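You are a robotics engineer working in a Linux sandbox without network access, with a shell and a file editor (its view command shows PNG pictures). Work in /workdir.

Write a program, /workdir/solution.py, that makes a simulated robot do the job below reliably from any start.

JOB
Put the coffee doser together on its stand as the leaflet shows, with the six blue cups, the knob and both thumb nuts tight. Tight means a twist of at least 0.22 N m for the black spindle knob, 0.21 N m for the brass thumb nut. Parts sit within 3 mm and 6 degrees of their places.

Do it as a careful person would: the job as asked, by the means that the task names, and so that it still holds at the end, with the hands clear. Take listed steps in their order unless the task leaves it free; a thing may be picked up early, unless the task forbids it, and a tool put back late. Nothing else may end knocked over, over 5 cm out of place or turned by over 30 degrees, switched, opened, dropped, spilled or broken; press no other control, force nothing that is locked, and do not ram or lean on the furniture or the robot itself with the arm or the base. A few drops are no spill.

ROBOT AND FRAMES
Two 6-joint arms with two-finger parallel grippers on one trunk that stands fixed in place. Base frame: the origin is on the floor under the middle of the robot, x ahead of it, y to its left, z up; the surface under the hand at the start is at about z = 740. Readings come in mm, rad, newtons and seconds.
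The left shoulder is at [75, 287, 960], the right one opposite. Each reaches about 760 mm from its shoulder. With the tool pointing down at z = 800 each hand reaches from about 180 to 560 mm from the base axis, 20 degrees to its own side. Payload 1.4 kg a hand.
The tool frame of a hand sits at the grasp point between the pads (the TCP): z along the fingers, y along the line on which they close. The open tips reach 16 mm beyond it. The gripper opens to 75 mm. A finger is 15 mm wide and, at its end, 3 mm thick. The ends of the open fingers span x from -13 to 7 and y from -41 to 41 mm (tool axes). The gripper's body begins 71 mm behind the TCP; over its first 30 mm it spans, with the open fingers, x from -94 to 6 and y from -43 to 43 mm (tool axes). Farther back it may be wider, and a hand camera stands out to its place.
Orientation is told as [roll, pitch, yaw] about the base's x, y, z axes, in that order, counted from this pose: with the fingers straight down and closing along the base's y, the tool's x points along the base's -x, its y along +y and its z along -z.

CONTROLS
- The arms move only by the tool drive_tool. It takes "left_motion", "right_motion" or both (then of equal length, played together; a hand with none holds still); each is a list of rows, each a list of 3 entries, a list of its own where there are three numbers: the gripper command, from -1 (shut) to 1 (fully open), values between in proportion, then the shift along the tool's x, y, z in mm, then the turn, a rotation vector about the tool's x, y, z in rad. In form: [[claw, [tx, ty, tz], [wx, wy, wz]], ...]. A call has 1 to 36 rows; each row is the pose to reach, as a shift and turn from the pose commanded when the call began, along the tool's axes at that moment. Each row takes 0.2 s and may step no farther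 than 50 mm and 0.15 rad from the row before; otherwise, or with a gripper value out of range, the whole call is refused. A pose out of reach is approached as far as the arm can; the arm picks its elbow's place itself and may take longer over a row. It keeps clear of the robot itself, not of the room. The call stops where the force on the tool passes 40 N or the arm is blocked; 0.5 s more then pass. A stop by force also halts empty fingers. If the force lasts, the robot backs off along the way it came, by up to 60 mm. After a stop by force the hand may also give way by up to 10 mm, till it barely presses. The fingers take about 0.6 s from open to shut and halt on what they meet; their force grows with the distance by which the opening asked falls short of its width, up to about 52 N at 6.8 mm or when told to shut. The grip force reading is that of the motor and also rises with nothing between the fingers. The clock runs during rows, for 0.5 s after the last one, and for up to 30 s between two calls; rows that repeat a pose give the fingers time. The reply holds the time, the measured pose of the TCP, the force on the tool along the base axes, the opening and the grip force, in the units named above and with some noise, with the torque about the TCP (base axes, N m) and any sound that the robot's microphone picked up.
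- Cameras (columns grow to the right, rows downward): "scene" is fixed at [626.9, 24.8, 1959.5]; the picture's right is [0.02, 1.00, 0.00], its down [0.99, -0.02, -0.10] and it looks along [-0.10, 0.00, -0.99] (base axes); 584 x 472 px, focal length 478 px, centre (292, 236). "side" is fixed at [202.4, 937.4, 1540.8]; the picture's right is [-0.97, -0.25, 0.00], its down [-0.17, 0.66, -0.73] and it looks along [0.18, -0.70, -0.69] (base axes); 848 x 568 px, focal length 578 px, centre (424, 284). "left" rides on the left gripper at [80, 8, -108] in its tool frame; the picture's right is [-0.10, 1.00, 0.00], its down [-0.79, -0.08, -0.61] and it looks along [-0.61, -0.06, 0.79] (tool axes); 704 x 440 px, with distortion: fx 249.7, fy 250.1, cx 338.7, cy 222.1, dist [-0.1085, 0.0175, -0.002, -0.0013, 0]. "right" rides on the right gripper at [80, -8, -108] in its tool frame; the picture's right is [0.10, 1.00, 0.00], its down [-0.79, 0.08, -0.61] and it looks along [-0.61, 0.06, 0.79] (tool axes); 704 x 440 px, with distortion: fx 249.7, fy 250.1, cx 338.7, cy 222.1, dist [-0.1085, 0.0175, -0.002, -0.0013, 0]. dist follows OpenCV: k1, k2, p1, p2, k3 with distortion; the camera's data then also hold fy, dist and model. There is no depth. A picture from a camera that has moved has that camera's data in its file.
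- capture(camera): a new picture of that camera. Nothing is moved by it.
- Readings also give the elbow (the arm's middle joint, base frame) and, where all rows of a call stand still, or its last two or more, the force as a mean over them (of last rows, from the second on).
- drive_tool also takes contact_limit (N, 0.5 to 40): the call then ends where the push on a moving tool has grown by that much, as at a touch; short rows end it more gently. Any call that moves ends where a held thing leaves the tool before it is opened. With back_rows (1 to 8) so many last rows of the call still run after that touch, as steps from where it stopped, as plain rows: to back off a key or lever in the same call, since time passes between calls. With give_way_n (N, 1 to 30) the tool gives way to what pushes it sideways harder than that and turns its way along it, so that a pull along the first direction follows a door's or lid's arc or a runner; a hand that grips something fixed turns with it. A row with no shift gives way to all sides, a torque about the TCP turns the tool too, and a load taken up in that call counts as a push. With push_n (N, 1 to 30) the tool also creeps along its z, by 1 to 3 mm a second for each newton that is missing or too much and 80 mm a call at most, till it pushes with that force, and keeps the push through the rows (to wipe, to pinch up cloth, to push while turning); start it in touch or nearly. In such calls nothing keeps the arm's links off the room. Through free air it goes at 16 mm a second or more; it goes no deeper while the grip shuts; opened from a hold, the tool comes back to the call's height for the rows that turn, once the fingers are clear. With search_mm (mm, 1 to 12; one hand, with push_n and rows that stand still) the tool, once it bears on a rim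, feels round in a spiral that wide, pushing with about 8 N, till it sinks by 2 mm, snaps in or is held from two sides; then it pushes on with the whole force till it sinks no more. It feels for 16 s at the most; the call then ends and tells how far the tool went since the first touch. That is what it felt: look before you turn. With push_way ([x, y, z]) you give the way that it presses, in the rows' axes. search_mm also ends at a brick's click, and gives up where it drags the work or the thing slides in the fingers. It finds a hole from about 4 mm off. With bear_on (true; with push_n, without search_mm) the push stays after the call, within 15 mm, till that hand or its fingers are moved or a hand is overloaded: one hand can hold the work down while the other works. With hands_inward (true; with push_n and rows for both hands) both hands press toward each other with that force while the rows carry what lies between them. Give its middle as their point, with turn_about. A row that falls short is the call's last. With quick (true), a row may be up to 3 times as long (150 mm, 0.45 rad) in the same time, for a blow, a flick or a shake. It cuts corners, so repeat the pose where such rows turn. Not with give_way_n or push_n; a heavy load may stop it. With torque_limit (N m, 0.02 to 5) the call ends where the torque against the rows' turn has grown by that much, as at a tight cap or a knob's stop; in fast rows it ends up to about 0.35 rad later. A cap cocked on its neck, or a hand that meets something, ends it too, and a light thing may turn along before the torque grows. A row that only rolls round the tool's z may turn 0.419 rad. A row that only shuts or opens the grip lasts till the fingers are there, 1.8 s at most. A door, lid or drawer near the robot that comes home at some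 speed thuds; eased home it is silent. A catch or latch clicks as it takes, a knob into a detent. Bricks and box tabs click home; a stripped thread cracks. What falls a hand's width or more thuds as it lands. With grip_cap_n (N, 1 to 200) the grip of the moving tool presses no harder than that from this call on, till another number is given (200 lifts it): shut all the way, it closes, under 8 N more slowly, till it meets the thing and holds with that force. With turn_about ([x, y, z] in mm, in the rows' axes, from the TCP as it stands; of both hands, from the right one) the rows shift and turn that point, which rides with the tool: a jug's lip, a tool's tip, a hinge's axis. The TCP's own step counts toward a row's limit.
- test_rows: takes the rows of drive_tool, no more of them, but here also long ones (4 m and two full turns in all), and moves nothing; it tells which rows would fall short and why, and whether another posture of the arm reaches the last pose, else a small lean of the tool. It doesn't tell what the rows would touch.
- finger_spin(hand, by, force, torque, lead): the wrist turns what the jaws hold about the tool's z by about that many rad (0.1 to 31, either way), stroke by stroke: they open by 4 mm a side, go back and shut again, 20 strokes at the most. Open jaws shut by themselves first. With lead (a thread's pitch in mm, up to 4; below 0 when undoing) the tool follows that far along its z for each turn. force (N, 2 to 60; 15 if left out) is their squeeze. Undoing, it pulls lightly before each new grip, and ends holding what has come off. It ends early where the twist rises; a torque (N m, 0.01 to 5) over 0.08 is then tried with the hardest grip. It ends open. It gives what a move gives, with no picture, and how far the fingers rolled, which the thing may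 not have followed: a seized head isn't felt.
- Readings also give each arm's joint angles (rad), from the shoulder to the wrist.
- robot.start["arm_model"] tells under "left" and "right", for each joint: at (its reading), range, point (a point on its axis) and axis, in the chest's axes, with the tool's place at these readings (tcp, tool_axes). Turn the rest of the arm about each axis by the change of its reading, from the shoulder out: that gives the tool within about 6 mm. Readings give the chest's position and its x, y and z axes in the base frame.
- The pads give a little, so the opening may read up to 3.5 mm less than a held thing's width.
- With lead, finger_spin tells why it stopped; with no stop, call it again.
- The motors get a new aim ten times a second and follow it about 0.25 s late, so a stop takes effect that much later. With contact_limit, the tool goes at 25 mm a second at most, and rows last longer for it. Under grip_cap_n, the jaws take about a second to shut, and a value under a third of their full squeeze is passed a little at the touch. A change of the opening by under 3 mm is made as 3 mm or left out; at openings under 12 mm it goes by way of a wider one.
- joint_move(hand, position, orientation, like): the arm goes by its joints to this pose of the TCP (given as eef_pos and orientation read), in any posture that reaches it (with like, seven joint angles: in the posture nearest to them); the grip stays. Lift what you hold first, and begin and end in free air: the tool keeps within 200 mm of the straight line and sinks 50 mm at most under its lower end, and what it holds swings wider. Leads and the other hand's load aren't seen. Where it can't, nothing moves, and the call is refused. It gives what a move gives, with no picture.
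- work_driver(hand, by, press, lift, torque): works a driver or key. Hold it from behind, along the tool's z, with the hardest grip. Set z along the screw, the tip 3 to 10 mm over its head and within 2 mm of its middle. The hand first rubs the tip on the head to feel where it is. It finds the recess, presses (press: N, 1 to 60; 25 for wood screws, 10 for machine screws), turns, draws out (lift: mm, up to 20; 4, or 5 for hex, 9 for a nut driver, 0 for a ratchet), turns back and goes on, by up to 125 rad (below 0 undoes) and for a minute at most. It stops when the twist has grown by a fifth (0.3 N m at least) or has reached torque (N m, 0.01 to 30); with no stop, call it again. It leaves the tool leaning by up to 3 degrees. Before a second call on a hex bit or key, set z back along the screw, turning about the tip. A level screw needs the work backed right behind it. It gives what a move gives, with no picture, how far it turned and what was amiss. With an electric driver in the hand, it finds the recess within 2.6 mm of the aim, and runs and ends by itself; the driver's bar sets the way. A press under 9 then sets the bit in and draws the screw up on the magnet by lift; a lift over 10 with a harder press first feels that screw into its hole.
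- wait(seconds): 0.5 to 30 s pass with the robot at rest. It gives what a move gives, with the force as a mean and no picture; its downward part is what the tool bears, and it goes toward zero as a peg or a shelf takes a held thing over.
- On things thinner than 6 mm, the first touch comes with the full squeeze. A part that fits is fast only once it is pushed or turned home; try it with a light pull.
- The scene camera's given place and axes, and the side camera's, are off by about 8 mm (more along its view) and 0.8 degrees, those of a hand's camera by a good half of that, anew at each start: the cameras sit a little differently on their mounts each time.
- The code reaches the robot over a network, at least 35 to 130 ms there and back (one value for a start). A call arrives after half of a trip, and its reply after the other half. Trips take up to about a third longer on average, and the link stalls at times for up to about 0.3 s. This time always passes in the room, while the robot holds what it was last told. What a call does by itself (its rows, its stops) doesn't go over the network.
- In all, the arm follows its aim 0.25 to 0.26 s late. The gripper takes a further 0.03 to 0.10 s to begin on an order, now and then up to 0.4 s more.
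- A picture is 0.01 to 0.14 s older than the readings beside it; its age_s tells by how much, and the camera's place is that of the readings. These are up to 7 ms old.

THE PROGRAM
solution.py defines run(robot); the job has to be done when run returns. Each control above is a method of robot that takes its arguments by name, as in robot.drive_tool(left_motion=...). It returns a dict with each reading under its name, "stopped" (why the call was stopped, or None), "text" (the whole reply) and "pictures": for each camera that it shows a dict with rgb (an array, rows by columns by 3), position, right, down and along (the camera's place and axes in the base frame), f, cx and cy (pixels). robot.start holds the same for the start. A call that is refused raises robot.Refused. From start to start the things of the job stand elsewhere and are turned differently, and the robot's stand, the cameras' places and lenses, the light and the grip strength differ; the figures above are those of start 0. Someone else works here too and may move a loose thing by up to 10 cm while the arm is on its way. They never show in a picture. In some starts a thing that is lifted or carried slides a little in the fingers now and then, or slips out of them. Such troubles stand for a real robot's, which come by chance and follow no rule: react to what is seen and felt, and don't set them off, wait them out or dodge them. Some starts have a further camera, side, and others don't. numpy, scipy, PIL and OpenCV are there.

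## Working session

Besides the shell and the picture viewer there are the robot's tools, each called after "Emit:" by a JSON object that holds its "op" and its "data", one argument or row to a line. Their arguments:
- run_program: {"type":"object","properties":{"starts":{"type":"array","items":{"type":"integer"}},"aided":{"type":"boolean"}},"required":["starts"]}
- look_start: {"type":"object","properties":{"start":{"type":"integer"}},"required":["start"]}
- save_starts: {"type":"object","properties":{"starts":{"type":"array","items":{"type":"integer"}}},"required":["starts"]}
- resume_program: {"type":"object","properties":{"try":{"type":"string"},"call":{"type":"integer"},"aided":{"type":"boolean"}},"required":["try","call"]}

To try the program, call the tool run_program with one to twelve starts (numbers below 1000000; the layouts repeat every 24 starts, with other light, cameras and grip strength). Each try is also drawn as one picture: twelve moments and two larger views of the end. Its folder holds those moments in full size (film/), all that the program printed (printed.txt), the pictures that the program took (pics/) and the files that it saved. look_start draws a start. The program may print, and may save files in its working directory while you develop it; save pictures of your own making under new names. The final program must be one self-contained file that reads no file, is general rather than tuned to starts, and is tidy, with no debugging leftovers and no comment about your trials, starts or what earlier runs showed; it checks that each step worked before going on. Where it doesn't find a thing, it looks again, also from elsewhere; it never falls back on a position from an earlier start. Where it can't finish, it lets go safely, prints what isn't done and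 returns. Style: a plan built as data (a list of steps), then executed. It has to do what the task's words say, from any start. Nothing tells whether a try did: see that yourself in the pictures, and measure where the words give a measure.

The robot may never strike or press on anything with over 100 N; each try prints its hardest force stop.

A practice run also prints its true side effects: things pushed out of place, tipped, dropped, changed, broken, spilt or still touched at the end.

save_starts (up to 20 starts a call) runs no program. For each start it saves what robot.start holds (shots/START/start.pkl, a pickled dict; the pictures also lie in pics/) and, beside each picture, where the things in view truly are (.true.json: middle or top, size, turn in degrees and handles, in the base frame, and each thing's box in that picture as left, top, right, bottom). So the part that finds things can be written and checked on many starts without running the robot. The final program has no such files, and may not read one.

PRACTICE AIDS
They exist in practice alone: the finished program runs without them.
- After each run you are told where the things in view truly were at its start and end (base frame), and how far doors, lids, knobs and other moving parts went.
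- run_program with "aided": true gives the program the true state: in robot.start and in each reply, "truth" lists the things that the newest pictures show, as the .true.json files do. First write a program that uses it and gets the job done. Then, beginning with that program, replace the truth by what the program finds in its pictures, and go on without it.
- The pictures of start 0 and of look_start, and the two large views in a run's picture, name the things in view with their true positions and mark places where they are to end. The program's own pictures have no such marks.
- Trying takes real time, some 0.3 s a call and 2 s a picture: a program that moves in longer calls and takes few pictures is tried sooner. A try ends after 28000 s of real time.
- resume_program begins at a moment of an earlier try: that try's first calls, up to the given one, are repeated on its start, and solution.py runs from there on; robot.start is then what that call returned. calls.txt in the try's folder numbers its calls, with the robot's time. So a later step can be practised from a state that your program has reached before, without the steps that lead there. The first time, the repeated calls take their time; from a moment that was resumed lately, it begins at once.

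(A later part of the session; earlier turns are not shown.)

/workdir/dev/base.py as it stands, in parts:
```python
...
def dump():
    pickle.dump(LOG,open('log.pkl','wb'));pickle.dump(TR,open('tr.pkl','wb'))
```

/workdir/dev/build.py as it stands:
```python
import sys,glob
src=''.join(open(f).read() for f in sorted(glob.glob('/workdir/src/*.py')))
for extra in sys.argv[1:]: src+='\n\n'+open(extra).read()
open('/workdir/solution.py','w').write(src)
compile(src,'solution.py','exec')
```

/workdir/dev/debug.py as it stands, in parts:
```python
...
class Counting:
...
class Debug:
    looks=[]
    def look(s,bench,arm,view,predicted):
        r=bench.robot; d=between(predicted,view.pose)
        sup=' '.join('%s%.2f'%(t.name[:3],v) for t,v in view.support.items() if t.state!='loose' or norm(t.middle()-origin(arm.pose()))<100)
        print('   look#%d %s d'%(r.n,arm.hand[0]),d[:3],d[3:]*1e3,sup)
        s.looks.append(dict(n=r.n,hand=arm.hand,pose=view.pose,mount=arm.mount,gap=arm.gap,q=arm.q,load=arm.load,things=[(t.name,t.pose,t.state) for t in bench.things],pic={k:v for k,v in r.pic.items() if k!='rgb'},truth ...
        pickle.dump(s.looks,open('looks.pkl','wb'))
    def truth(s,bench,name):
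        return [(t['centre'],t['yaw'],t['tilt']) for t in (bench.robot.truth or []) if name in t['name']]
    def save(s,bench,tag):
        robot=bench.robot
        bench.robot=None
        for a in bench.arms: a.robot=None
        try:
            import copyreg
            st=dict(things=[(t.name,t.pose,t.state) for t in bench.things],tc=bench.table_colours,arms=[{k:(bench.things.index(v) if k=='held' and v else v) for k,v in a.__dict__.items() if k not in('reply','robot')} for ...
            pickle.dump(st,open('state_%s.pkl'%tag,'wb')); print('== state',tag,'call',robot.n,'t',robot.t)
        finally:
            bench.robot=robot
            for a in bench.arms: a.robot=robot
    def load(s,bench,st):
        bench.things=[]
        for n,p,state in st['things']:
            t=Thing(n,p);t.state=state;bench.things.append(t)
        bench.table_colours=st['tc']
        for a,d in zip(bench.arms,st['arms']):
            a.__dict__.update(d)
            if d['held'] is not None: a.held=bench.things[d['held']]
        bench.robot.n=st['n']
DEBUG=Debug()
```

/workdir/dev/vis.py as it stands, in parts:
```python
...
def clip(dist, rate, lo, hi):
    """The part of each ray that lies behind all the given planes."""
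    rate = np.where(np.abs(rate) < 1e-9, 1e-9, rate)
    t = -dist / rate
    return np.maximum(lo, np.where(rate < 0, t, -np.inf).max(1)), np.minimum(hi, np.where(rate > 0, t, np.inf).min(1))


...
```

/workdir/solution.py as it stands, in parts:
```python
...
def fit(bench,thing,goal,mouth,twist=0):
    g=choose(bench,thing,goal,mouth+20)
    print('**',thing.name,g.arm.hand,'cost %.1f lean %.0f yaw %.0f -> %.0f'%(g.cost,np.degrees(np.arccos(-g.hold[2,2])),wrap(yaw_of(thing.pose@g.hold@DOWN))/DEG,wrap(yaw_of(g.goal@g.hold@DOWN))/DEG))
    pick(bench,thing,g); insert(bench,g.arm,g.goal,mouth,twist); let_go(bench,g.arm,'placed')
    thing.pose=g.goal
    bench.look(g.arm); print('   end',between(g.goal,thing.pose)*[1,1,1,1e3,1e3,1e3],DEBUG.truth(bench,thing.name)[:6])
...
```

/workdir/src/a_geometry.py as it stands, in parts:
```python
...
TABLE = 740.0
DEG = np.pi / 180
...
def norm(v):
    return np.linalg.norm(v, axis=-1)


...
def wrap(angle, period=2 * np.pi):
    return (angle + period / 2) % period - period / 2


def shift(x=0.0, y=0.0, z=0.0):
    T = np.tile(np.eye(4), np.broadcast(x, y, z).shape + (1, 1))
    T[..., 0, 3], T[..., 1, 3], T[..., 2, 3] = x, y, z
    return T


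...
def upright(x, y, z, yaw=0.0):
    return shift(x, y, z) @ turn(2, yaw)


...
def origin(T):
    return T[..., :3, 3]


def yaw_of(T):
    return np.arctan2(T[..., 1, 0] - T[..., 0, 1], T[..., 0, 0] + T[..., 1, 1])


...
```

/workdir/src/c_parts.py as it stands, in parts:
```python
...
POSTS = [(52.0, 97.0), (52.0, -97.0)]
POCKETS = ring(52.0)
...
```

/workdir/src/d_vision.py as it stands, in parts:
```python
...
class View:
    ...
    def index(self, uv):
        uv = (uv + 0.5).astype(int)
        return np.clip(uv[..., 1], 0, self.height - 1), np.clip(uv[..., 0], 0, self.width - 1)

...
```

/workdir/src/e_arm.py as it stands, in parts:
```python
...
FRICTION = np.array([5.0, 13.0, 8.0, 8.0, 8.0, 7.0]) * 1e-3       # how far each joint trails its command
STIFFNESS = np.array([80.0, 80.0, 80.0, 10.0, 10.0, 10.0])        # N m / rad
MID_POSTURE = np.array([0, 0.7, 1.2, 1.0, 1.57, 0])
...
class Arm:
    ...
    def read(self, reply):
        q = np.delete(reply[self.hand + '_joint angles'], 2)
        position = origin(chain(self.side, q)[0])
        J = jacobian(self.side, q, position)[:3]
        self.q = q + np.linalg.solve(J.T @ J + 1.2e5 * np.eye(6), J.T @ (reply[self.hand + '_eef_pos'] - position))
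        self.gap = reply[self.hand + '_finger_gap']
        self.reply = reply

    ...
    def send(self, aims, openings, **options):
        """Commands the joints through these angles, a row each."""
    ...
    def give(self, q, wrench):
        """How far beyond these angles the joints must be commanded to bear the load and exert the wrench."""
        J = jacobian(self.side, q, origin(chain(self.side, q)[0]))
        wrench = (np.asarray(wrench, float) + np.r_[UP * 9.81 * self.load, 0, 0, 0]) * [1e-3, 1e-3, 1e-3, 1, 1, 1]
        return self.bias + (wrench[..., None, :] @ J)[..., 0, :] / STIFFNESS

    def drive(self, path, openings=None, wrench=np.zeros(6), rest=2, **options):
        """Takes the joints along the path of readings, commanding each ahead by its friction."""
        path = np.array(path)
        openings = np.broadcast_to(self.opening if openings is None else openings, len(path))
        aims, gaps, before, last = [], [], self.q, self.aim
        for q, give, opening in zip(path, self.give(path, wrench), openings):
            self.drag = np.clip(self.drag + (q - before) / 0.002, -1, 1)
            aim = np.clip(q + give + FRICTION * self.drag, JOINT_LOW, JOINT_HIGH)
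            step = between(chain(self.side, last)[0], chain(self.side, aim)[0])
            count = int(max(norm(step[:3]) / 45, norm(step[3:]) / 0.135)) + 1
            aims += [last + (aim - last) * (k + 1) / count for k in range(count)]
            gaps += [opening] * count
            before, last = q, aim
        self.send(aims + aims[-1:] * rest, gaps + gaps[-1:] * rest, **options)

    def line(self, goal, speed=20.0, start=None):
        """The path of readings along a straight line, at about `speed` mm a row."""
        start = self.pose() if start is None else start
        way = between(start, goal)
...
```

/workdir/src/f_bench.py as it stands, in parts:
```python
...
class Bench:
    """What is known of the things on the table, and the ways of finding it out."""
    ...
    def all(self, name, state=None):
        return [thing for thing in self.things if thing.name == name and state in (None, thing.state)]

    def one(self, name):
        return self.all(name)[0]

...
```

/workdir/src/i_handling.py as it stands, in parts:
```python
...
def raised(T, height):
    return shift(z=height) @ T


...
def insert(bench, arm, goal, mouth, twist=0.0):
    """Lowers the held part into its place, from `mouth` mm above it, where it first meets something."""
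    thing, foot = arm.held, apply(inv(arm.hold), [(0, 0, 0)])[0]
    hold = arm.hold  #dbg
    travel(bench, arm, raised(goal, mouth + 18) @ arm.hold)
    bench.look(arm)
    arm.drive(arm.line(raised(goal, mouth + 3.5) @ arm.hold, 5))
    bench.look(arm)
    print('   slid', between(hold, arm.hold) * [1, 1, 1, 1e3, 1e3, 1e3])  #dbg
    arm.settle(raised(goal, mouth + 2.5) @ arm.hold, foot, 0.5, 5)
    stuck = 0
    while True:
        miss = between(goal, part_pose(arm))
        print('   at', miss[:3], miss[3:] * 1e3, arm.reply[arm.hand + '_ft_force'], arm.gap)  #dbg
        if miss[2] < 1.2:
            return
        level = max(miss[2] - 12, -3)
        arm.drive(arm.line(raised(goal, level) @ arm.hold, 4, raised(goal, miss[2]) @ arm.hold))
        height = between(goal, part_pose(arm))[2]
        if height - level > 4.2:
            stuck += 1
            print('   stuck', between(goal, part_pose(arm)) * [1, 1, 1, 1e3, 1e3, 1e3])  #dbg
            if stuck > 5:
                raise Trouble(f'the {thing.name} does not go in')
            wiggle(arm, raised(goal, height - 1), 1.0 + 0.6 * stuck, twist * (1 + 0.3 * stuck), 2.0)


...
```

Emit:
{"op": "resume_program", "data": {
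  "try": "010_start0",
  "call": 35,
  "aided": true
}}

```text
start 0: the program ran to its end; ended at 193 s after 58 calls; force stops 0; side effects: none; picture: runs/011_start0/film.png
truly, at the start (base frame, mm): white wear plate middle [558.0, 400.0, 751.0], turned -70.0 degrees; cup rotor middle [357.0, 356.0, 758.0], turned -76.0 degrees; blue dosing cup middle [296.0, 146.0, 762.0], turned -45.0 degrees; blue dosing cup middle [548.0, -260.0, 762.0], turned 94.0 degrees; blue dosing cup middle [447.0, -153.0, 762.0], turned 161.0 degrees; blue dosing cup middle [349.0, -3.0, 762.0], turned -54.0 degrees; blue dosing cup middle [411.0, -82.0, 762.0], turned 4.0 degrees; blue dosing cup middle [439.0, -346.0, 762.0], turned 157.0 degrees; gold top disc middle [513.0, 546.0, 752.0], turned -85.0 degrees; black spacer middle [360.0, 155.0, 762.0], turned 34.0 degrees; black spacer middle [275.0, 75.0, 762.0], turned -4.0 degrees; hopper bridge middle [502.0, -20.0, 746.0], turned 3.0 degrees; clear hopper middle [660.0, -123.0, 782.0], turned -93.0 degrees; hopper lid middle [725.0, -262.0, 755.0], turned -141.0 degrees; black spindle knob middle [667.0, 170.0, 751.0], turned -48.0 degrees; brass thumb nut middle [279.0, -23.0, 747.0], turned 128.0 degrees
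truly, at the end (base frame, mm): white wear plate middle [518.0, 155.0, 796.0], turned -90.0 degrees; cup rotor middle [518.0, 155.0, 813.0], turned -90.0 degrees; blue dosing cup middle [296.0, 146.0, 762.0], turned -45.0 degrees; blue dosing cup middle [548.0, -260.0, 762.0], turned 94.0 degrees; blue dosing cup middle [447.0, -153.0, 762.0], turned 161.0 degrees; blue dosing cup middle [349.0, -3.0, 762.0], turned -54.0 degrees; blue dosing cup middle [411.0, -82.0, 762.0], turned 4.0 degrees; blue dosing cup middle [439.0, -346.0, 762.0], turned 157.0 degrees; gold top disc middle [513.0, 546.0, 752.0], turned -85.0 degrees; black spacer middle [360.0, 155.0, 762.0], turned 34.0 degrees; black spacer middle [275.0, 75.0, 762.0], turned -4.0 degrees; hopper bridge middle [502.0, -20.0, 746.0], turned 3.0 degrees; clear hopper middle [660.0, -123.0, 782.0], turned -93.0 degrees; hopper lid middle [725.0, -262.0, 755.0], turned -141.0 degrees; black spindle knob middle [667.0, 170.0, 751.0], turned -48.0 degrees; brass thumb nut middle [279.0, -23.0, 747.0], turned 128.0 degrees
 19 -> -1
   look#37 l d [ 0.5 -1.2 -0.8] [-10.   -1.3  -6.3] sta0.61 pla0.73
   look#40 l d [-0.1 -1.2  0.1] [-1.8  2.1  4.7] sta0.53 pla0.69
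   settle 0.7236572414409574 [-0.5 -0.4 -1.1  9.3 10.5  0.8]
   gap 27.7 51.9
   look#44 l d [ 0.6 -0.7 -0.7] [2.4 1.1 2.2] sta0.55 pla0.69
   hold [ 1.   0.   0.9 -8.3 -8.5 -1.7]
   lag [  0.5 -14.  -19.2  -1.1   2.5   0.8] [-1.5, -0.3, -3.7] 27.7
   look#47 l d [-0.2 -0.1 -0.7] [ 0.7 -0.3 -1.7] sta0.67 pla0.68 spi0.39
   look#49 l d [-0.5 -0.9  0.2] [-2.   0.3 -4.4] sta0.66 pla0.69 spi0.44
   slid [ 0.  -0.1 -0.   1.5  0.2 -1.3]
   at [-0.9  0.5 88.2] [ 9.9  7.8 -1.7] [0.2, -0.4, -2.6] 27.7
   at [-4.3  1.2 71. ] [ 1.8 17.7 -2.4] [0.2, 0.1, -0.3] 27.7
   at [-1.  -0.3 55.7] [-1.6  2.6  3.8] [-0.5, -0.1, -0.5] 27.7
   at [-0.6  0.5 40. ] [-0.9  1.9  3.5] [2.4, -1.3, -0.6] 27.7
   at [-0.9 -1.  24.2] [ 2.7  3.5 -1.9] [1.2, 0.2, -0.6] 27.7
   at [ 0.  -0.1 10. ] [-2.   1.3  0.6] [0.5, -1.0, -0.4] 27.7
   at [-0.1 -0.2  0.3] [-1.7  2.5  0.2] [0.4, -0.3, 2.8] 27.7
   look#64 l d [ 0.  -0.  -0.5] [ 2.4 -0.2  4.7] sta0.68 pla0.74 spi0.47
   end [-0.3  0.1  0.1 -1.9 -0.2  0.6] [([518.0, 155.0, 796.0], -90.0, 0)]
== state plate call 64 t 141.5
** rotor left cost 0.3 lean 23 yaw 4 -> -11
   look#66 l d [-0.6  1.1  0.8] [-0.7  1.4  1.4] sta0.65 pla0.77 rot0.59 spi0.55
   look#69 l d [-0.4  0.1 -0.6] [-0.9  2.   0.3] sta0.66 pla0.77 rot0.59 spi0.35
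   settle 0.735546822120558 [ 0.2 -0.8 -0.3  6.   3.2 -0.5]
   gap 37.1 52.5
   look#72 l d [-0.4 -0.   0.1] [ 0.5  1.3 -1.3] sta0.67 pla0.77 rot0.60 spi0.38
   hold [-0.2  0.1  0.  -6.4 -4.6 -5.9]
   lag [ -2.4  -7.  -14.  -17.6  -2.2  -1.2] [-0.1, -0.5, -4.8] 37.1
   look#75 l d [0.7 1.2 0.4] [-0.2  3.3 -2.6] sta0.69 pla0.66 rot0.64 spi0.49
   look#77 l d [0.2 0.6 0.1] [0.2 2.2 0. ] sta0.70 pla0.64 rot0.64
   slid [ -0.1  -0.    3.6   4.    9.3 -14.4]
   at [-1.4  0.8 76.9] [8.6 9.8 4. ] [-2.8, 2.3, -4.0] 37.1
   at [-6.   0.6 62.2] [ 6.2 26.9 -3.4] [1.3, -0.8, 3.5] 37.1
   stuck [-5.3  1.8 61.3  3.9  8.8 -0.7]
   at [-3.8  1.9 45.7] [ 9.3 21.6  0.4] [-0.1, 0.9, -3.4] 37.1
   stuck [-3.5  1.4 44.5  3.9  8.6 -0.3]
   at [-0.7  0.8 26.5] [ 6.7 14.2  5.6] [1.7, 0.6, -3.0] 37.1
   at [-0.3  0.2  8.2] [ 1.4  0.4 -0.2] [2.3, -0.8, 0.1] 37.1
   at [-0.1 -0.   0.2] [-1.1 -1.9 -0.5] [1.9, -0.1, 5.0] 37.1
   look#93 l d [-0.5 -0.4 -0.9] [ 0.5 -3.7  2.5] sta0.69 pla0.70 rot0.55 spi0.41
   end [-0.3  0.3  0.2 -0.3  0.4  3.4] [([518.0, 155.0, 813.0], -90.0, 0)]
== state rotor call 93 t 193.1
```

```bash
cd /workdir; python3 - <<'E'
def sub(p,*pairs):
    s=open(p).read()
    for a,b in zip(pairs[::2],pairs[1::2]):
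        assert a in s,(p,a); s=s.replace(a,b)
    open(p,'w').write(s)
open('dev/ed.py','w').write('''def sub(p,*pairs):
    p='/workdir/'+p; s=open(p).read()
    for a,b in zip(pairs[::2],pairs[1::2]):
        assert s.count(a)==1,(p,s.count(a),a); s=s.replace(a,b)
    open(p,'w').write(s)
''')
sub('src/e_arm.py','80.0, 80.0, 80.0, 10.0, 10.0, 10.0','80.0, 80.0, 80.0, 40.0, 10.0, 10.0',
"def drive(self, path, openings=None, wrench=np.zeros(6), rest=2, **options):","def drive(self, path, openings=None, wrench=None, rest=2, **options):",
'''commanding each ahead by its friction."""
        path = np.array(path)''','''commanding each ahead by its friction.

        `wrench` is what the tool is to exert; without one it is taken to move through free air."""
        path, start = np.array(path), self.q''',
"self.give(path, wrench), openings)","self.give(path, np.zeros(6) if wrench is None else wrench), openings)",
"""        self.send(aims + aims[-1:] * rest, gaps + gaps[-1:] * rest, **options)
""","""        self.send(aims + aims[-1:] * rest, gaps + gaps[-1:] * rest, **options)
        DEBUG.drive(self, start, path, wrench)  #dbg
        if wrench is None:
            self.bias = self.bias + 0.3 * np.clip(path[-1] - self.q, -0.02, 0.02) * (np.abs(self.q - start) > 0.01)
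""")
s=open('src/g_planner.py').read()
for n,m in dict(plate=.26,rotor=.33,cup=.02,disc=.26,spacer=.02,knob=.03,bridge=.3,nut=.05,hopper=.05,lid=.05).items():
    import re
    s=re.sub(r"('%s': Grip\(.*), 0\.0\),"%n,r"\1, %s),"%m,s)
open('src/g_planner.py','w').write(s)
sub('src/i_handling.py',"raised(goal, miss[2]) @ arm.hold))\n","raised(goal, miss[2]) @ arm.hold), wrench=np.zeros(6))\n")
sub('dev/debug.py',"    looks=[]\n","""    looks=[];drives=[]
    def drive(s,arm,start,path,wrench):
        s.drives.append(dict(n=arm.robot.n,hand=arm.hand,start=start,path=path,q=arm.q,aim=arm.aim,drag=arm.drag,load=arm.load,bias=arm.bias,wrench=wrench,F=np.r_[arm.reply[arm.hand+'_ft_force'],arm.reply[arm.hand+'_moment']],held=arm.held and arm.held.name))
        pickle.dump(s.drives,open('drives.pkl','wb'))
""")
s=open('tmp/e4.py').read()
s=s[:s.index('def run')]
open('tmp/common.py','w').write(s+'''
def resume(robot,run,tag):
    bench=Bench(Counting(robot)); DEBUG.load(bench,pickle.load(open('/workdir/runs/%s/state_%s.pkl'%(run,tag),'rb'))); return bench
''')
E
cat > tmp/e4.py <<'E'
def run(robot):
    bench=resume(robot,'011_start0','rotor')
    S=bench.one('stand').pose
    for k in (0,1,5,2,4,3):
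        R=bench.one('rotor').pose; R=upright(*origin(R)[:2],TABLE+55,wrap(yaw_of(R),np.pi/3))
        cups=bench.all('cup','loose'); cup=min(cups,key=lambda c:norm(origin(c.pose)-origin(S)))
        fit(bench,cup,R@shift(*POCKETS[k]),8); DEBUG.save(bench,'cup%d'%k)
    fit(bench,bench.one('disc'),raised(R,36),38,4*DEG); DEBUG.save(bench,'disc')
    for post in POSTS:
        sp=bench.all('spacer','loose')[0]
        fit(bench,sp,S@shift(*post,58),70); DEBUG.save(bench,'spacer%d'%post[1])
E
python3 dev/build.py dev/debug.py tmp/common.py tmp/e4.py
```

```text
(no output)
```

Emit:
{"op": "resume_program", "data": {
  "try": "011_start0",
  "call": 93,
  "aided": true
}}

```text
start 0: the program crashed; ended at 334 s after 87 calls; force stops 0; side effects: none; picture: runs/012_start0/film.png
truly, at the start (base frame, mm): white wear plate middle [558.0, 400.0, 751.0], turned -70.0 degrees; cup rotor middle [357.0, 356.0, 758.0], turned -76.0 degrees; blue dosing cup middle [296.0, 146.0, 762.0], turned -45.0 degrees; blue dosing cup middle [548.0, -260.0, 762.0], turned 94.0 degrees; blue dosing cup middle [447.0, -153.0, 762.0], turned 161.0 degrees; blue dosing cup middle [349.0, -3.0, 762.0], turned -54.0 degrees; blue dosing cup middle [411.0, -82.0, 762.0], turned 4.0 degrees; blue dosing cup middle [439.0, -346.0, 762.0], turned 157.0 degrees; gold top disc middle [513.0, 546.0, 752.0], turned -85.0 degrees; black spacer middle [360.0, 155.0, 762.0], turned 34.0 degrees; black spacer middle [275.0, 75.0, 762.0], turned -4.0 degrees; hopper bridge middle [502.0, -20.0, 746.0], turned 3.0 degrees; clear hopper middle [660.0, -123.0, 782.0], turned -93.0 degrees; hopper lid middle [725.0, -262.0, 755.0], turned -141.0 degrees; black spindle knob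 middle [667.0, 170.0, 751.0], turned -48.0 degrees; brass thumb nut middle [279.0, -23.0, 747.0], turned 128.0 degrees
truly, at the end (base frame, mm): white wear plate middle [518.0, 155.0, 796.0], turned -90.0 degrees; cup rotor middle [518.0, 155.0, 813.0], turned -91.0 degrees; blue dosing cup middle [312.0, 225.0, 762.0], turned -46.0 degrees; blue dosing cup middle [548.0, -260.0, 762.0], turned 94.0 degrees; blue dosing cup middle [492.0, 201.0, 817.0], turned -162.0 degrees; blue dosing cup middle [544.0, 200.0, 817.0], turned -46.0 degrees; blue dosing cup middle [543.0, 110.0, 817.0], turned 23.0 degrees; blue dosing cup middle [439.0, -346.0, 762.0], turned 157.0 degrees; gold top disc middle [513.0, 546.0, 752.0], turned -85.0 degrees; black spacer middle [360.0, 155.0, 762.0], turned 34.0 degrees; black spacer middle [275.0, 75.0, 762.0], turned -4.0 degrees; hopper bridge middle [502.0, -20.0, 746.0], turned 3.0 degrees; clear hopper middle [660.0, -123.0, 782.0], turned -93.0 degrees; hopper lid middle [725.0, -262.0, 755.0], turned -141.0 degrees; black spindle knob middle [667.0, 170.0, 751.0], turned -48.0 degrees; brass thumb nut middle [279.0, -23.0, 747.0], turned 128.0 degrees
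an 30 yaw -50 -> -12
   look#161 l d [-0.1 -0.2 -0.8] [-1.4 -2.9 -1.8] cup0.65
   look#164 l d [-0.4 -0.6 -1.6] [-2.2 -2.3 -2.1] cup0.62 red0.60 red0.57
   settle 0.20173283290431337 [ 0.2  0.2  1.4 -2.1  5.1 -4.7]
   gap 32.0 51.3
   look#167 l d [ 0.1 -0.2 -1.1] [-1.7 -3.6 -0.2] cup0.62 red0.62 red0.59
   hold [ -1.1   1.4  -1.1  -5.3 -12.5   4.8]
   lag [  2.6  -2.4 -20.3   3.   -0.3  -3.7] [-0.4, -0.6, -3.1] 32.0
   look#170 l d [-0.2 -0.4  0. ] [ 0.7 -0.3 -2.4] sta0.67 pla0.74 rot0.63 cup0.63 cup0.65 spi0.35
   look#172 l d [-0.   0.1 -0.5] [ 1.  -1.8  0.9] sta0.66 pla0.75 rot0.63 cup0.20 cup0.82 cup0.62 cup0.65
   slid [-0.5  0.8  0.4 -2.1  6.5  0.1]
   at [-0.5  0.1  9.8] [1.3 8.  0.5] [0.4, -1.3, 0.4] 32.0
   stuck [ 2.2 -1.2  5.4 -4.5 -2.1 -1.3]
   at [-0.5 -2.2 -1.1] [-5.9  9.6 -8.2] [1.9, -0.8, -0.4] 32.0
   look#180 l d [0.1 1.1 0.1] [0.3 2.5 2.2] sta0.68 pla0.76 rot0.66 cup0.23 cup0.71 cup0.68 cup0.67 spi0.38
   end [-0.6 -0.2 -0.4  0.3 -1.7 -0. ] [([518.0, 155.0, 813.0], -91.0, 0), ([312.0, 225.0, 762.0], -46.0, 0), ([548.0, -260.0, 762.0], 94.0, 0), ([492.0, 201.0, 817.0], -162.0, 0), ([544.0, 200.0, 817.0], -46.0, 0), ([543.0, 110.0, 817.0], 23.0, 0)]
== state cup2 call 180 t 333.6
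** cup right cost 0.5 lean 30 yaw 10 -> 38
   route lacks -28.858661311008895
Traceback (most recent call last):
  File "solution.py", line 1342, in run
    fit(bench,cup,R@shift(*POCKETS[k]),8); DEBUG.save(bench,'cup%d'%k)
    ~~~^^^^^^^^^^^^^^^^^^^^^^^^^^^^^^^^^^
  File "solution.py", line 1328, in fit
    pick(bench,thing,g); insert(bench,g.arm,g.goal,mouth,twist); let_go(bench,g.arm,'placed')
    ~~~~^^^^^^^^^^^^^^^
  File "solution.py", line 1205, in pick
    travel(bench, arm, within_reach(arm, raised(thing.pose @ grasp.hold, thing.high - grip.tip + 35)))
    ~~~~~~^^^^^^^^^^^^^^^^^^^^^^^^^^^^^^^^^^^^^^^^^^^^^^^^^^^^^^^^^^^^^^^^^^^^^^^^^^^^^^^^^^^^^^^^^^^^
  File "solution.py", line 1149, in travel
    park(bench, other)
    ~~~~^^^^^^^^^^^^^^
  File "solution.py", line 1143, in park
    arm.drive(route(arm, parking_pose(arm), bench.things))
              ~~~~~^^^^^^^^^^^^^^^^^^^^^^^^^^^^^^^^^^^^^^
  File "solution.py", line 1069, in route
    raise Trouble(f'the {arm.hand} arm has no free way')
<run_path>.Trouble: the left arm has no free way
```

```bash
cd /workdir; ls; wc -l src/*.py; ls runs tmp dev
```

```text
dev
pics
runs
shots
solution.py
src
start0
tmp
  156 src/a_geometry.py
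  137 src/b_solids.py
  120 src/c_parts.py
  299 src/d_vision.py
  184 src/e_arm.py
   96 src/f_bench.py
  139 src/g_planner.py
   50 src/h_skills.py
   89 src/i_handling.py
 1270 total
dev:
ba.py
base.py
build.py
debug.py
ed.py
kin.py
lib.py
mont.py
shapes.py
vis.py

runs:
003_start0
004_start0
005_start0
006_start12
007_start0
008_start0
009_start0
010_start0
011_start0
012_start0

tmp:
M0.pkl
a.png
a1.py
b.png
b1.py
b2.py
b3.py
b4.py
ba.pkl
ba2.pkl
ba3.pkl
c.png
c1.py
common.py
d1.py
e1.py
e2.py
e3.py
e4.py
f1.py
f2.py
g1.py
g2.py
g3.py
g4.py
h1.py
h2.py
k.py
k2.py
m.png
m2.png
objs.pkl
p4
scenes0.png
scenes1.png
scenes2.png
scenes3.png
```

```bash
cd /workdir; cat src/a_geometry.py src/b_solids.py src/c_parts.py
```

```text
"""Puts the coffee doser together on its stand.

Parts are found by matching edge and colour models to the pictures.  Each arm is calibrated against the stand with
its own camera.  PLAN lists the leaflet's steps; `run` carries them out one by one and checks each of them.
Lengths are in mm and angles in rad.  A pose is a 4 x 4 matrix; a twist is a shift and a rotation vector.
"""
from collections import namedtuple
from itertools import product

import cv2
import numpy as np
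from scipy.spatial import ConvexHull
from scipy.spatial.transform import Rotation

TABLE = 740.0
DEG = np.pi / 180
UP = np.array([0.0, 0.0, 1.0])


# ---------------------------------------------------------------- poses

def norm(v):
    return np.linalg.norm(v, axis=-1)


def unit(v):
    return np.asarray(v, float) / (norm(v)[..., None] + 1e-12)


def wrap(angle, period=2 * np.pi):
    return (angle + period / 2) % period - period / 2


def shift(x=0.0, y=0.0, z=0.0):
    T = np.tile(np.eye(4), np.broadcast(x, y, z).shape + (1, 1))
    T[..., 0, 3], T[..., 1, 3], T[..., 2, 3] = x, y, z
    return T


def turn(axis, angle):
    """A turn about the x, y or z axis (0, 1 or 2)."""
    T = np.tile(np.eye(4), np.shape(angle) + (1, 1))
    i, j = (axis + 1) % 3, (axis + 2) % 3
    T[..., i, i] = T[..., j, j] = np.cos(angle)
    T[..., j, i] = np.sin(angle)
    T[..., i, j] = -np.sin(angle)
    return T


def upright(x, y, z, yaw=0.0):
    return shift(x, y, z) @ turn(2, yaw)


def frame(position, axes):
    T = shift(*position)
    T[:3, :3] = axes
    return T


def inv(T):
    return np.linalg.inv(T)


def apply(T, points):
    return np.asarray(points, float) @ np.swapaxes(T[..., :3, :3], -1, -2) + T[..., None, :3, 3]


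def origin(T):
    return T[..., :3, 3]


def yaw_of(T):
    return np.arctan2(T[..., 1, 0] - T[..., 0, 1], T[..., 0, 0] + T[..., 1, 1])


def tilt_of(T):
    return np.arccos(np.clip(T[..., 2, 2], -1, 1))


def twisted(T, twist):
    """The pose shifted, and turned about its own origin, along the outer axes."""
    twist = np.asarray(twist, float)
    R = Rotation.from_rotvec(twist[..., 3:].reshape(-1, 3)).as_matrix().reshape(twist.shape[:-1] + (3, 3))
    out = np.tile(np.eye(4), np.broadcast_shapes(T.shape[:-2], twist.shape[:-1]) + (1, 1))
    out[..., :3, :3], out[..., :3, 3] = R @ T[..., :3, :3], origin(T) + twist[..., :3]
    return out


def between(A, B):
    """The twist that takes pose A to pose B."""
    R = B[..., :3, :3] @ np.swapaxes(A[..., :3, :3], -1, -2)
    w = Rotation.from_matrix(R.reshape(-1, 3, 3)).as_rotvec().reshape(R.shape[:-2] + (3,))
    return np.concatenate([origin(B) - origin(A), w], -1)


def spread(*sigmas):
    return np.diag(np.square(np.array(sigmas, float)) + 1e-12)


# ---------------------------------------------------------------- kinematics

SIDE = {'left': 1.0, 'right': -1.0}
DOWN = np.diag([-1.0, 1.0, -1.0, 1.0])
JOINT_LOW = np.array([-2.583, -1.535, 0.30, -1.535, 0.035, -2.059])
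JOINT_HIGH = np.array([3.019, 2.059, 3.054, 1.535, 3.106, 2.059])
UPPER_ARM, FOREARM, FOREARM_BEND, WRIST = 264.0, np.hypot(245, 60), np.arctan2(60, 245), 74.0
TOOL = DOWN @ shift(44, 0, 166.3)


def shoulder(side):
    return np.array([60.0, 300.0 * side, 960.0])


def chain(side, q):
    """The tool's pose, and a point on and the direction of each joint's axis."""
    q, quarter = np.moveaxis(np.asarray(q, float), -1, 0), np.pi / 2
    T1 = shift(*shoulder(side)) @ turn(2, -side * q[0])
    T2 = T1 @ shift(x=20) @ turn(1, q[1])
    T3 = T2 @ shift(z=UPPER_ARM) @ turn(1, q[2] - quarter)
    T4 = T3 @ shift(245, 0, 60) @ turn(1, q[3] - quarter)
    T5 = T4 @ shift(z=-WRIST) @ turn(0, side * (q[4] - quarter))
    T6 = T5 @ turn(2, side * q[5])
    points = np.stack([origin(T) for T in (T1, T2, T3, T4, T5, T6)], -2)
    axes = [-side * T1[..., :3, 2], T2[..., :3, 1], T3[..., :3, 1], T4[..., :3, 1], side * T5[..., :3, 0],
            side * T6[..., :3, 2]]
    return T6 @ TOOL, points, np.stack(axes, -2)


def jacobian(side, q, point):
    _, points, axes = chain(side, q)
    return np.swapaxes(np.concatenate([np.cross(axes, point[..., None, :] - points), axes], -1), -1, -2)


def solve_joints(side, T):
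    """Joint angles for a tool pose; where it is too far away, the elbow's angle comes out below its range."""
    T = T @ inv(TOOL)
    x, y, z = np.moveaxis(origin(T) - shoulder(side), -1, 0)
    azimuth = np.arctan2(y, x)
    M = turn(2, -azimuth) @ T
    pitch = np.arctan2(M[..., 0, 2], M[..., 2, 2])
    r, z = np.hypot(x, y) - 20 + WRIST * np.sin(pitch), z + WRIST * np.cos(pitch)
    c = np.clip((r * r + z * z - UPPER_ARM ** 2 - FOREARM ** 2) / (2 * UPPER_ARM * FOREARM), -1, 1)
    q2 = np.arctan2(r, z) - np.arctan2(FOREARM * np.sqrt(1 - c * c), UPPER_ARM + FOREARM * c)
    q3 = np.arccos(c) + FOREARM_BEND
    q5 = np.pi / 2 - side * np.arcsin(np.clip(M[..., 1, 2], -1, 1))
    q6 = side * np.arctan2(M[..., 1, 0], M[..., 1, 1])
    return np.stack([-side * azimuth, q2, q3, pitch - q2 - q3 + np.pi, q5, q6], -1)


def joint_margin(q):
    return np.minimum(q - JOINT_LOW, JOINT_HIGH - q).min(-1)


def pointing(yaw, lean):
    """The tool's axes when it faces along `yaw` with the fingers leaning outward from straight down."""
    return turn(2, yaw) @ turn(1, -np.asarray(lean, float)) @ DOWN


# ---------------------------------------------------------------- solids

def segment(a, b, step):
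    a, b = np.asarray(a, float), np.asarray(b, float)
    n = max(2, int(norm(b - a) / step + 0.37))
    return a + (np.arange(n)[:, None] + 0.5) / n * (b - a), np.tile(unit(b - a), (n, 1))


def ring(radius, n=6, start=0.0):
    a = start + np.arange(n) * 2 * np.pi / n
    return radius * np.c_[np.cos(a), np.sin(a)]


def box(x0, x1, y0, y1):
    return [(x0, y0), (x1, y0), (x1, y1), (x0, y1)]


def clip_rays(distance, rate, near=0.0, far=1.0):
    """The stretch of each ray that lies behind all of some planes."""
    rate = np.where(np.abs(rate) < 1e-9, 1e-9, rate)
    t = -distance / rate
    return (np.maximum(near, np.where(rate < 0, t, -np.inf).max(1)),
            np.minimum(far, np.where(rate > 0, t, np.inf).min(1)))


class Round:
    """A cylinder or cone along z with through holes.  `show` names the edges that show: bottom, top, sides."""

    def __init__(self, z0, z1, r0, r1=None, at=(0, 0), holes=(), show='bts'):
        self.z0, self.z1, self.r0, self.r1 = z0, z1, r0, r0 if r1 is None else r1
        self.at, self.holes, self.show = np.array(at, float), holes, show
        self.slope = (self.r1 - r0) / (z1 - z0)
        self.reach = norm(self.at) + max(r0, self.r1)

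    def radius(self, z):
        return self.r0 + self.slope * (z - self.z0)

    def edges(self, eye, step):
        out = []
        for key, z in (('b', self.z0), ('t', self.z1)):
            if key in self.show:
                u = ring(1, max(12, int(2 * np.pi * self.radius(z) / step + 0.37)))
                out.append((np.c_[self.at + self.radius(z) * u, np.full(len(u), z)], np.c_[-u[:, 1], u[:, 0], 0 * u[:, 0]]))
        d = eye[:2] - self.at
        k = self.radius(eye[2]) / (norm(d) + 1e-9)
        if 's' in self.show and abs(k) < 1:
            for a in np.arctan2(d[1], d[0]) + np.arccos(k) * np.array([1, -1]):
                u = np.array([np.cos(a), np.sin(a)])
                out.append(segment([*(self.at + self.r0 * u), self.z0], [*(self.at + self.r1 * u), self.z1], step))
        return out + [e for hole in self.holes for e in hole.edges(eye, step)]

    def sideways(self, P):
        return norm(P[..., :2] - self.at) - self.radius(np.clip(P[..., 2], self.z0, self.z1))

    def distance(self, P):
        side, high = self.sideways(P), np.maximum(self.z0 - P[..., 2], P[..., 2] - self.z1)
        return np.hypot(np.maximum(side, 0), np.maximum(high, 0)) + np.minimum(np.maximum(side, high), 0)

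    def stretch(self, P, D, near, far, skin):
        r, dr = self.radius(P[:, 2]) - skin, self.slope * D[:, 2]
        p, d = P[:, :2] - self.at, D[:, :2]
        a = np.maximum((d * d).sum(1) - dr * dr, 1e-6)
        b, c = (p * d).sum(1) - r * dr, (p * p).sum(1) - r * r
        root = np.sqrt(np.maximum(b * b - a * c, 0))
        return np.maximum(near, (-b - root) / a), np.minimum(far, (-b + root) / a)

    def blocks(self, P, D, skin=0.3):
        """Which of the rays from P to P + D pass through the solid."""
        near, far = clip_rays(np.c_[self.z0 - P[:, 2], P[:, 2] - self.z1] + skin, np.c_[-D[:, 2], D[:, 2]])
        near, far = self.stretch(P, D, near, far, skin)
        hit = near < far
        i = np.flatnonzero(hit)
        for hole in self.holes if len(i) else ():
            enters, leaves = (hole.sideways(P[i] + t[i, None] * D[i]) < skin for t in (near, far))
            hit[i[enters & leaves]] = False
        return hit


class Prism(Round):
    """A convex outline, counter-clockwise, raised along z."""

    def __init__(self, z0, z1, corners, holes=(), show='bts'):
        self.z0, self.z1, self.corners, self.holes, self.show = z0, z1, np.array(corners, float), holes, show
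        along = unit(np.roll(self.corners, -1, 0) - self.corners)
        self.normals = np.c_[along[:, 1], -along[:, 0]]
        self.offsets = (self.normals * self.corners).sum(1)
        self.reach = norm(self.corners).max()

    def edges(self, eye, step):
        out = []
        for a, b in zip(self.corners, np.roll(self.corners, -1, 0)):
            out += [segment([*a, z], [*b, z], step) for key, z in (('b', self.z0), ('t', self.z1)) if key in self.show]
            if 's' in self.show:
                out.append(segment([*a, self.z0], [*a, self.z1], step))
        return out + [e for hole in self.holes for e in hole.edges(eye, step)]

    def sideways(self, P):
        return (P[..., :2] @ self.normals.T - self.offsets).max(-1)

    def stretch(self, P, D, near, far, skin):
        return clip_rays(P[:, :2] @ self.normals.T - self.offsets + skin, D[:, :2] @ self.normals.T, near, far)


class Hull:
    """The convex hull of some points."""

    def __init__(self, points):
        hull = ConvexHull(np.array(points, float))
        self.planes, self.facets = hull.equations, hull.points[hull.simplices]

    def blocks(self, P, D, skin=-0.5):
        near, far = clip_rays(P @ self.planes[:, :3].T + self.planes[:, 3] + skin, D @ self.planes[:, :3].T)
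        return near < far

    def surface(self, step):
        points = []
        for a, b, c in self.facets:
            n = int(max(norm(b - a), norm(c - a), norm(c - b)) / step * 1.5) + 1
            points += [a + (i * (b - a) + j * (c - a)) / n for i in range(n + 1) for j in range(n + 1 - i)]
        points = np.vstack([self.facets.reshape(-1, 3), points])
        return points[np.unique(np.round(points / step), axis=0, return_index=True)[1]]


def hidden(solids, P, eye):
    hit = np.zeros(len(P), bool)
    for solid in solids:
        hit |= solid.blocks(P, eye - P)
    return hit


def outline(solids, eye, step):
    """Points on the edges that are seen from `eye`, and the edges' directions there."""
    P, T = (np.vstack(a) for a in zip(*[e for solid in solids for e in solid.edges(eye, step)]))
    seen = ~hidden(solids, P, eye)
    return P[seen], T[seen]


# ---------------------------------------------------------------- the things on the table

# period: the turn after which it looks the same (0 if round).  count: how many there are.
Kind = namedtuple('Kind', 'solids colour period count')
POSTS = [(52.0, 97.0), (52.0, -97.0)]
POCKETS = ring(52.0)

KINDS = {
    'stand': Kind([
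        Prism(0, 11.6, box(-94.5, 94.5, -129.6, 129.6)),
        Prism(11.0, 12.0, box(-91.5, -79.5, -49.8, 49.8), show='t'),
        Round(11.6, 45.0, 75.9, holes=[Round(0, 45.0, 13.6, at=(-52.4, 0), show='t')]),
        Round(45.0, 51.7, 3.8, at=(0, 60.0), show='ts'),
        *[Round(11.6, 57.6, 10.8, at=post) for post in POSTS],
        *[Round(57.6, 128.0, 3.9, at=post, show='ts') for post in POSTS]], 'grey', 2 * np.pi, 1),
    'spindle': Kind([
        Round(45.0, 65.3, 9.6, show='ts'),
        Prism(65.3, 111.2, ring(9.3), show='ts'),
        Round(111.2, 129.2, 4.8, show='ts')], 'grey', np.pi / 3, 0),
    'platform': Kind([Prism(830.0, 895.0, box(-200.0, 162.0, -445.0, 445.0))], 'black', 2 * np.pi, 0),
    'leaflet': Kind([Prism(-210.0, 210.0, [(0, 0), (152.0, 0), (151.0, 265.0), (0, 5.0)])], 'white', 2 * np.pi, 1),
    'plate': Kind([
        Round(0, 9.8, 78.0, holes=[Round(0, 9.8, 13.6, at=(-52.4, 0), show='bt'),
                                   Round(0, 9.8, 4.1, at=(0, 60.0), show='t')]),
        Round(9.8, 22.0, 13.0, holes=[Round(0, 22.0, 9.7, show='t')])], 'white', 2 * np.pi, 1),
    'disc': Kind([
        Round(0, 6.7, 74.0, holes=[Round(0, 6.7, 15.2, at=pocket, show='bt') for pocket in POCKETS]),
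        Round(6.7, 24.0, 15.7, holes=[Prism(0, 24.0, ring(9.1), show='t')])], 'gold', np.pi / 3, 1),
    'rotor': Kind([
        Round(0, 7.7, 74.0, holes=[Round(0, 7.7, 15.3, at=pocket, show='bt') for pocket in POCKETS]),
        Round(7.7, 36.0, 18.9, holes=[Prism(0, 36.0, ring(9.2), show='t')])], 'grey', np.pi / 3, 1),
    'bridge': Kind([
        Prism(0, 12.0, [(-109.0, -23.1), (109.0, -23.1), (114.0, -18.1), (114.0, 18.1), (109.0, 23.1), (-109.0, 23.1),
                        (-114.0, 18.1), (-114.0, -18.1)], show='bt',
              holes=[Round(0, 12.0, 14.9, show='bt'), Round(0, 12.0, 4.4, at=(97.0, 0), show='t'),
                     Round(0, 12.0, 4.4, at=(-97.0, 0), show='t')])], 'grey', np.pi, 1),
    'lid': Kind([
        Round(0, 7.0, 35.0, show='bs'),
        Round(7.0, 10.0, 41.5),
        Round(10.0, 18.3, 6.0, show=''),
        Round(18.3, 31.0, 11.2)], 'black', 0, 1),
    'holder': Kind([
        Prism(0, 3.0, box(-24.0, 24.0, -46.0, 46.0), show='t'),
        Prism(3.0, 19.0, box(-24.5, 24.5, -24.5, 24.5), holes=[Round(0, 19.0, 15.0, show='t')], show='bt')],
        'grey', np.pi, 1),
    'cup': Kind([
        Round(0, 8.0, 14.3, show='bs'),
        Round(8.0, 36.0, 16.4),
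        Round(36.0, 44.0, 14.3, holes=[Round(0, 44.0, 11.8, show='t')], show='ts')], 'blue', 0, 6),
    'red cup': Kind([
        Round(0, 8.0, 14.3, show='bs'),
        Round(8.0, 24.0, 16.4),
        Round(24.0, 32.0, 14.3, holes=[Round(0, 32.0, 11.8, show='t')], show='ts')], 'red', 0, 2),
    'knob': Kind([
        Round(0, 8.5, 10.0, show='bs'),
        Round(8.5, 21.5, 19.5)], 'black', 0, 1),
    'nut': Kind([
        Round(0, 5.6, 9.0, show='bs'),
        Round(5.6, 15.0, 13.8, holes=[Round(0, 15.0, 4.1, show='t')])], 'gold', 0, 2),
    'spacer': Kind([Round(0, 45.0, 10.6, holes=[Round(0, 45.0, 4.2, show='t')])], 'black', 0, 2),
    'hopper': Kind([
        Round(0, 13.0, 13.5, show='bs'),
        Round(13.0, 31.0, 18.6, show='bs'),
        Round(31.0, 63.4, 18.6, 40.2, show='s'),
        Round(63.4, 84.0, 40.2)], 'clear', 0, 1),
}


class Thing:
    """Something on the table.  Its state is fixed, loose, held or placed."""

    def __init__(self, name, pose):
        self.name, self.kind, self.pose = name, KINDS[name], pose
        self.state = 'fixed' if name in ('stand', 'spindle', 'platform', 'leaflet', 'holder') else 'loose'
        self.solids = self.kind.solids
        self.low, self.high = min(s.z0 for s in self.solids), max(s.z1 for s in self.solids)
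        self.reach = max(s.reach for s in self.solids)
        self.size = np.hypot(self.reach, (self.high - self.low) / 2)

    def middle(self):
        return apply(self.pose, [[0, 0, (self.low + self.high) / 2]])[0]

    def local(self, points):
        return apply(inv(self.pose), points)

    def distance(self, points):
        P = self.local(points)
        return np.min([solid.distance(P) for solid in self.solids], 0)

    def hides(self, points, eye):
        to_middle = self.middle() - eye
        near = norm(np.cross(unit(points - eye), to_middle)) < self.size
        hit = np.zeros(len(points), bool)
        if near.any() and self.kind.colour != 'clear':
            hit[near] = hidden(self.solids, self.local(points[near]), self.local([eye])[0])
        return hit


# ---------------------------------------------------------------- the gripper, in its tool frame

# A finger's corners as x, distance from its inner face, and z.
TIP, KNEE, HEEL = (6.37, 1.91, 13.02), (7.23, 6.25, -14.65), (7.88, 20.58, -50.61)
PAD_BACK, PAD_FRONT, BLADE = (4.71, 0, 14.89), (-7.86, 0, 14.4), (-44.28, 0, -39.81)
FINGER = [Hull([TIP, KNEE, PAD_BACK, PAD_FRONT, (-7.9, 2, 13), (7.2, 0, -14.65), (-27.4, 0, -14.65), (-27.4, 5, -14.65)]),
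          Hull([KNEE, HEEL, BLADE, (7.2, 0, -14.65), (-27.4, 0, -14.65), (-27.4, 5, -14.65), (-44.3, 10, -39.8)]
               + [(x, y, -71) for x in (7.9, -60) for y in (0, 20.6)])]
BODY = [Hull(list(product((-94, 8), (-45, 45), (-101, -66)))), Hull(list(product((-80, -8), (-36, 36), (-175, -101))))]
CAMERA = np.array([[-0.0972, -0.7869, -0.6094, 80], [0.9953, -0.0771, -0.0592, 8], [-0.0004, -0.6123, 0.7906, -108],
                   [0, 0, 0, 1]])


def finger_frames(gap):
    return [shift(y=side * gap / 2) @ np.diag([1, side, 1, 1]) for side in (1.0, -1.0)]


def nominal_mount(side):
    T = np.diag([1, side, 1, 1]) @ CAMERA @ np.diag([side, 1, 1, 1])
    return frame(origin(T), Rotation.from_matrix(T[:3, :3]).as_matrix())
```

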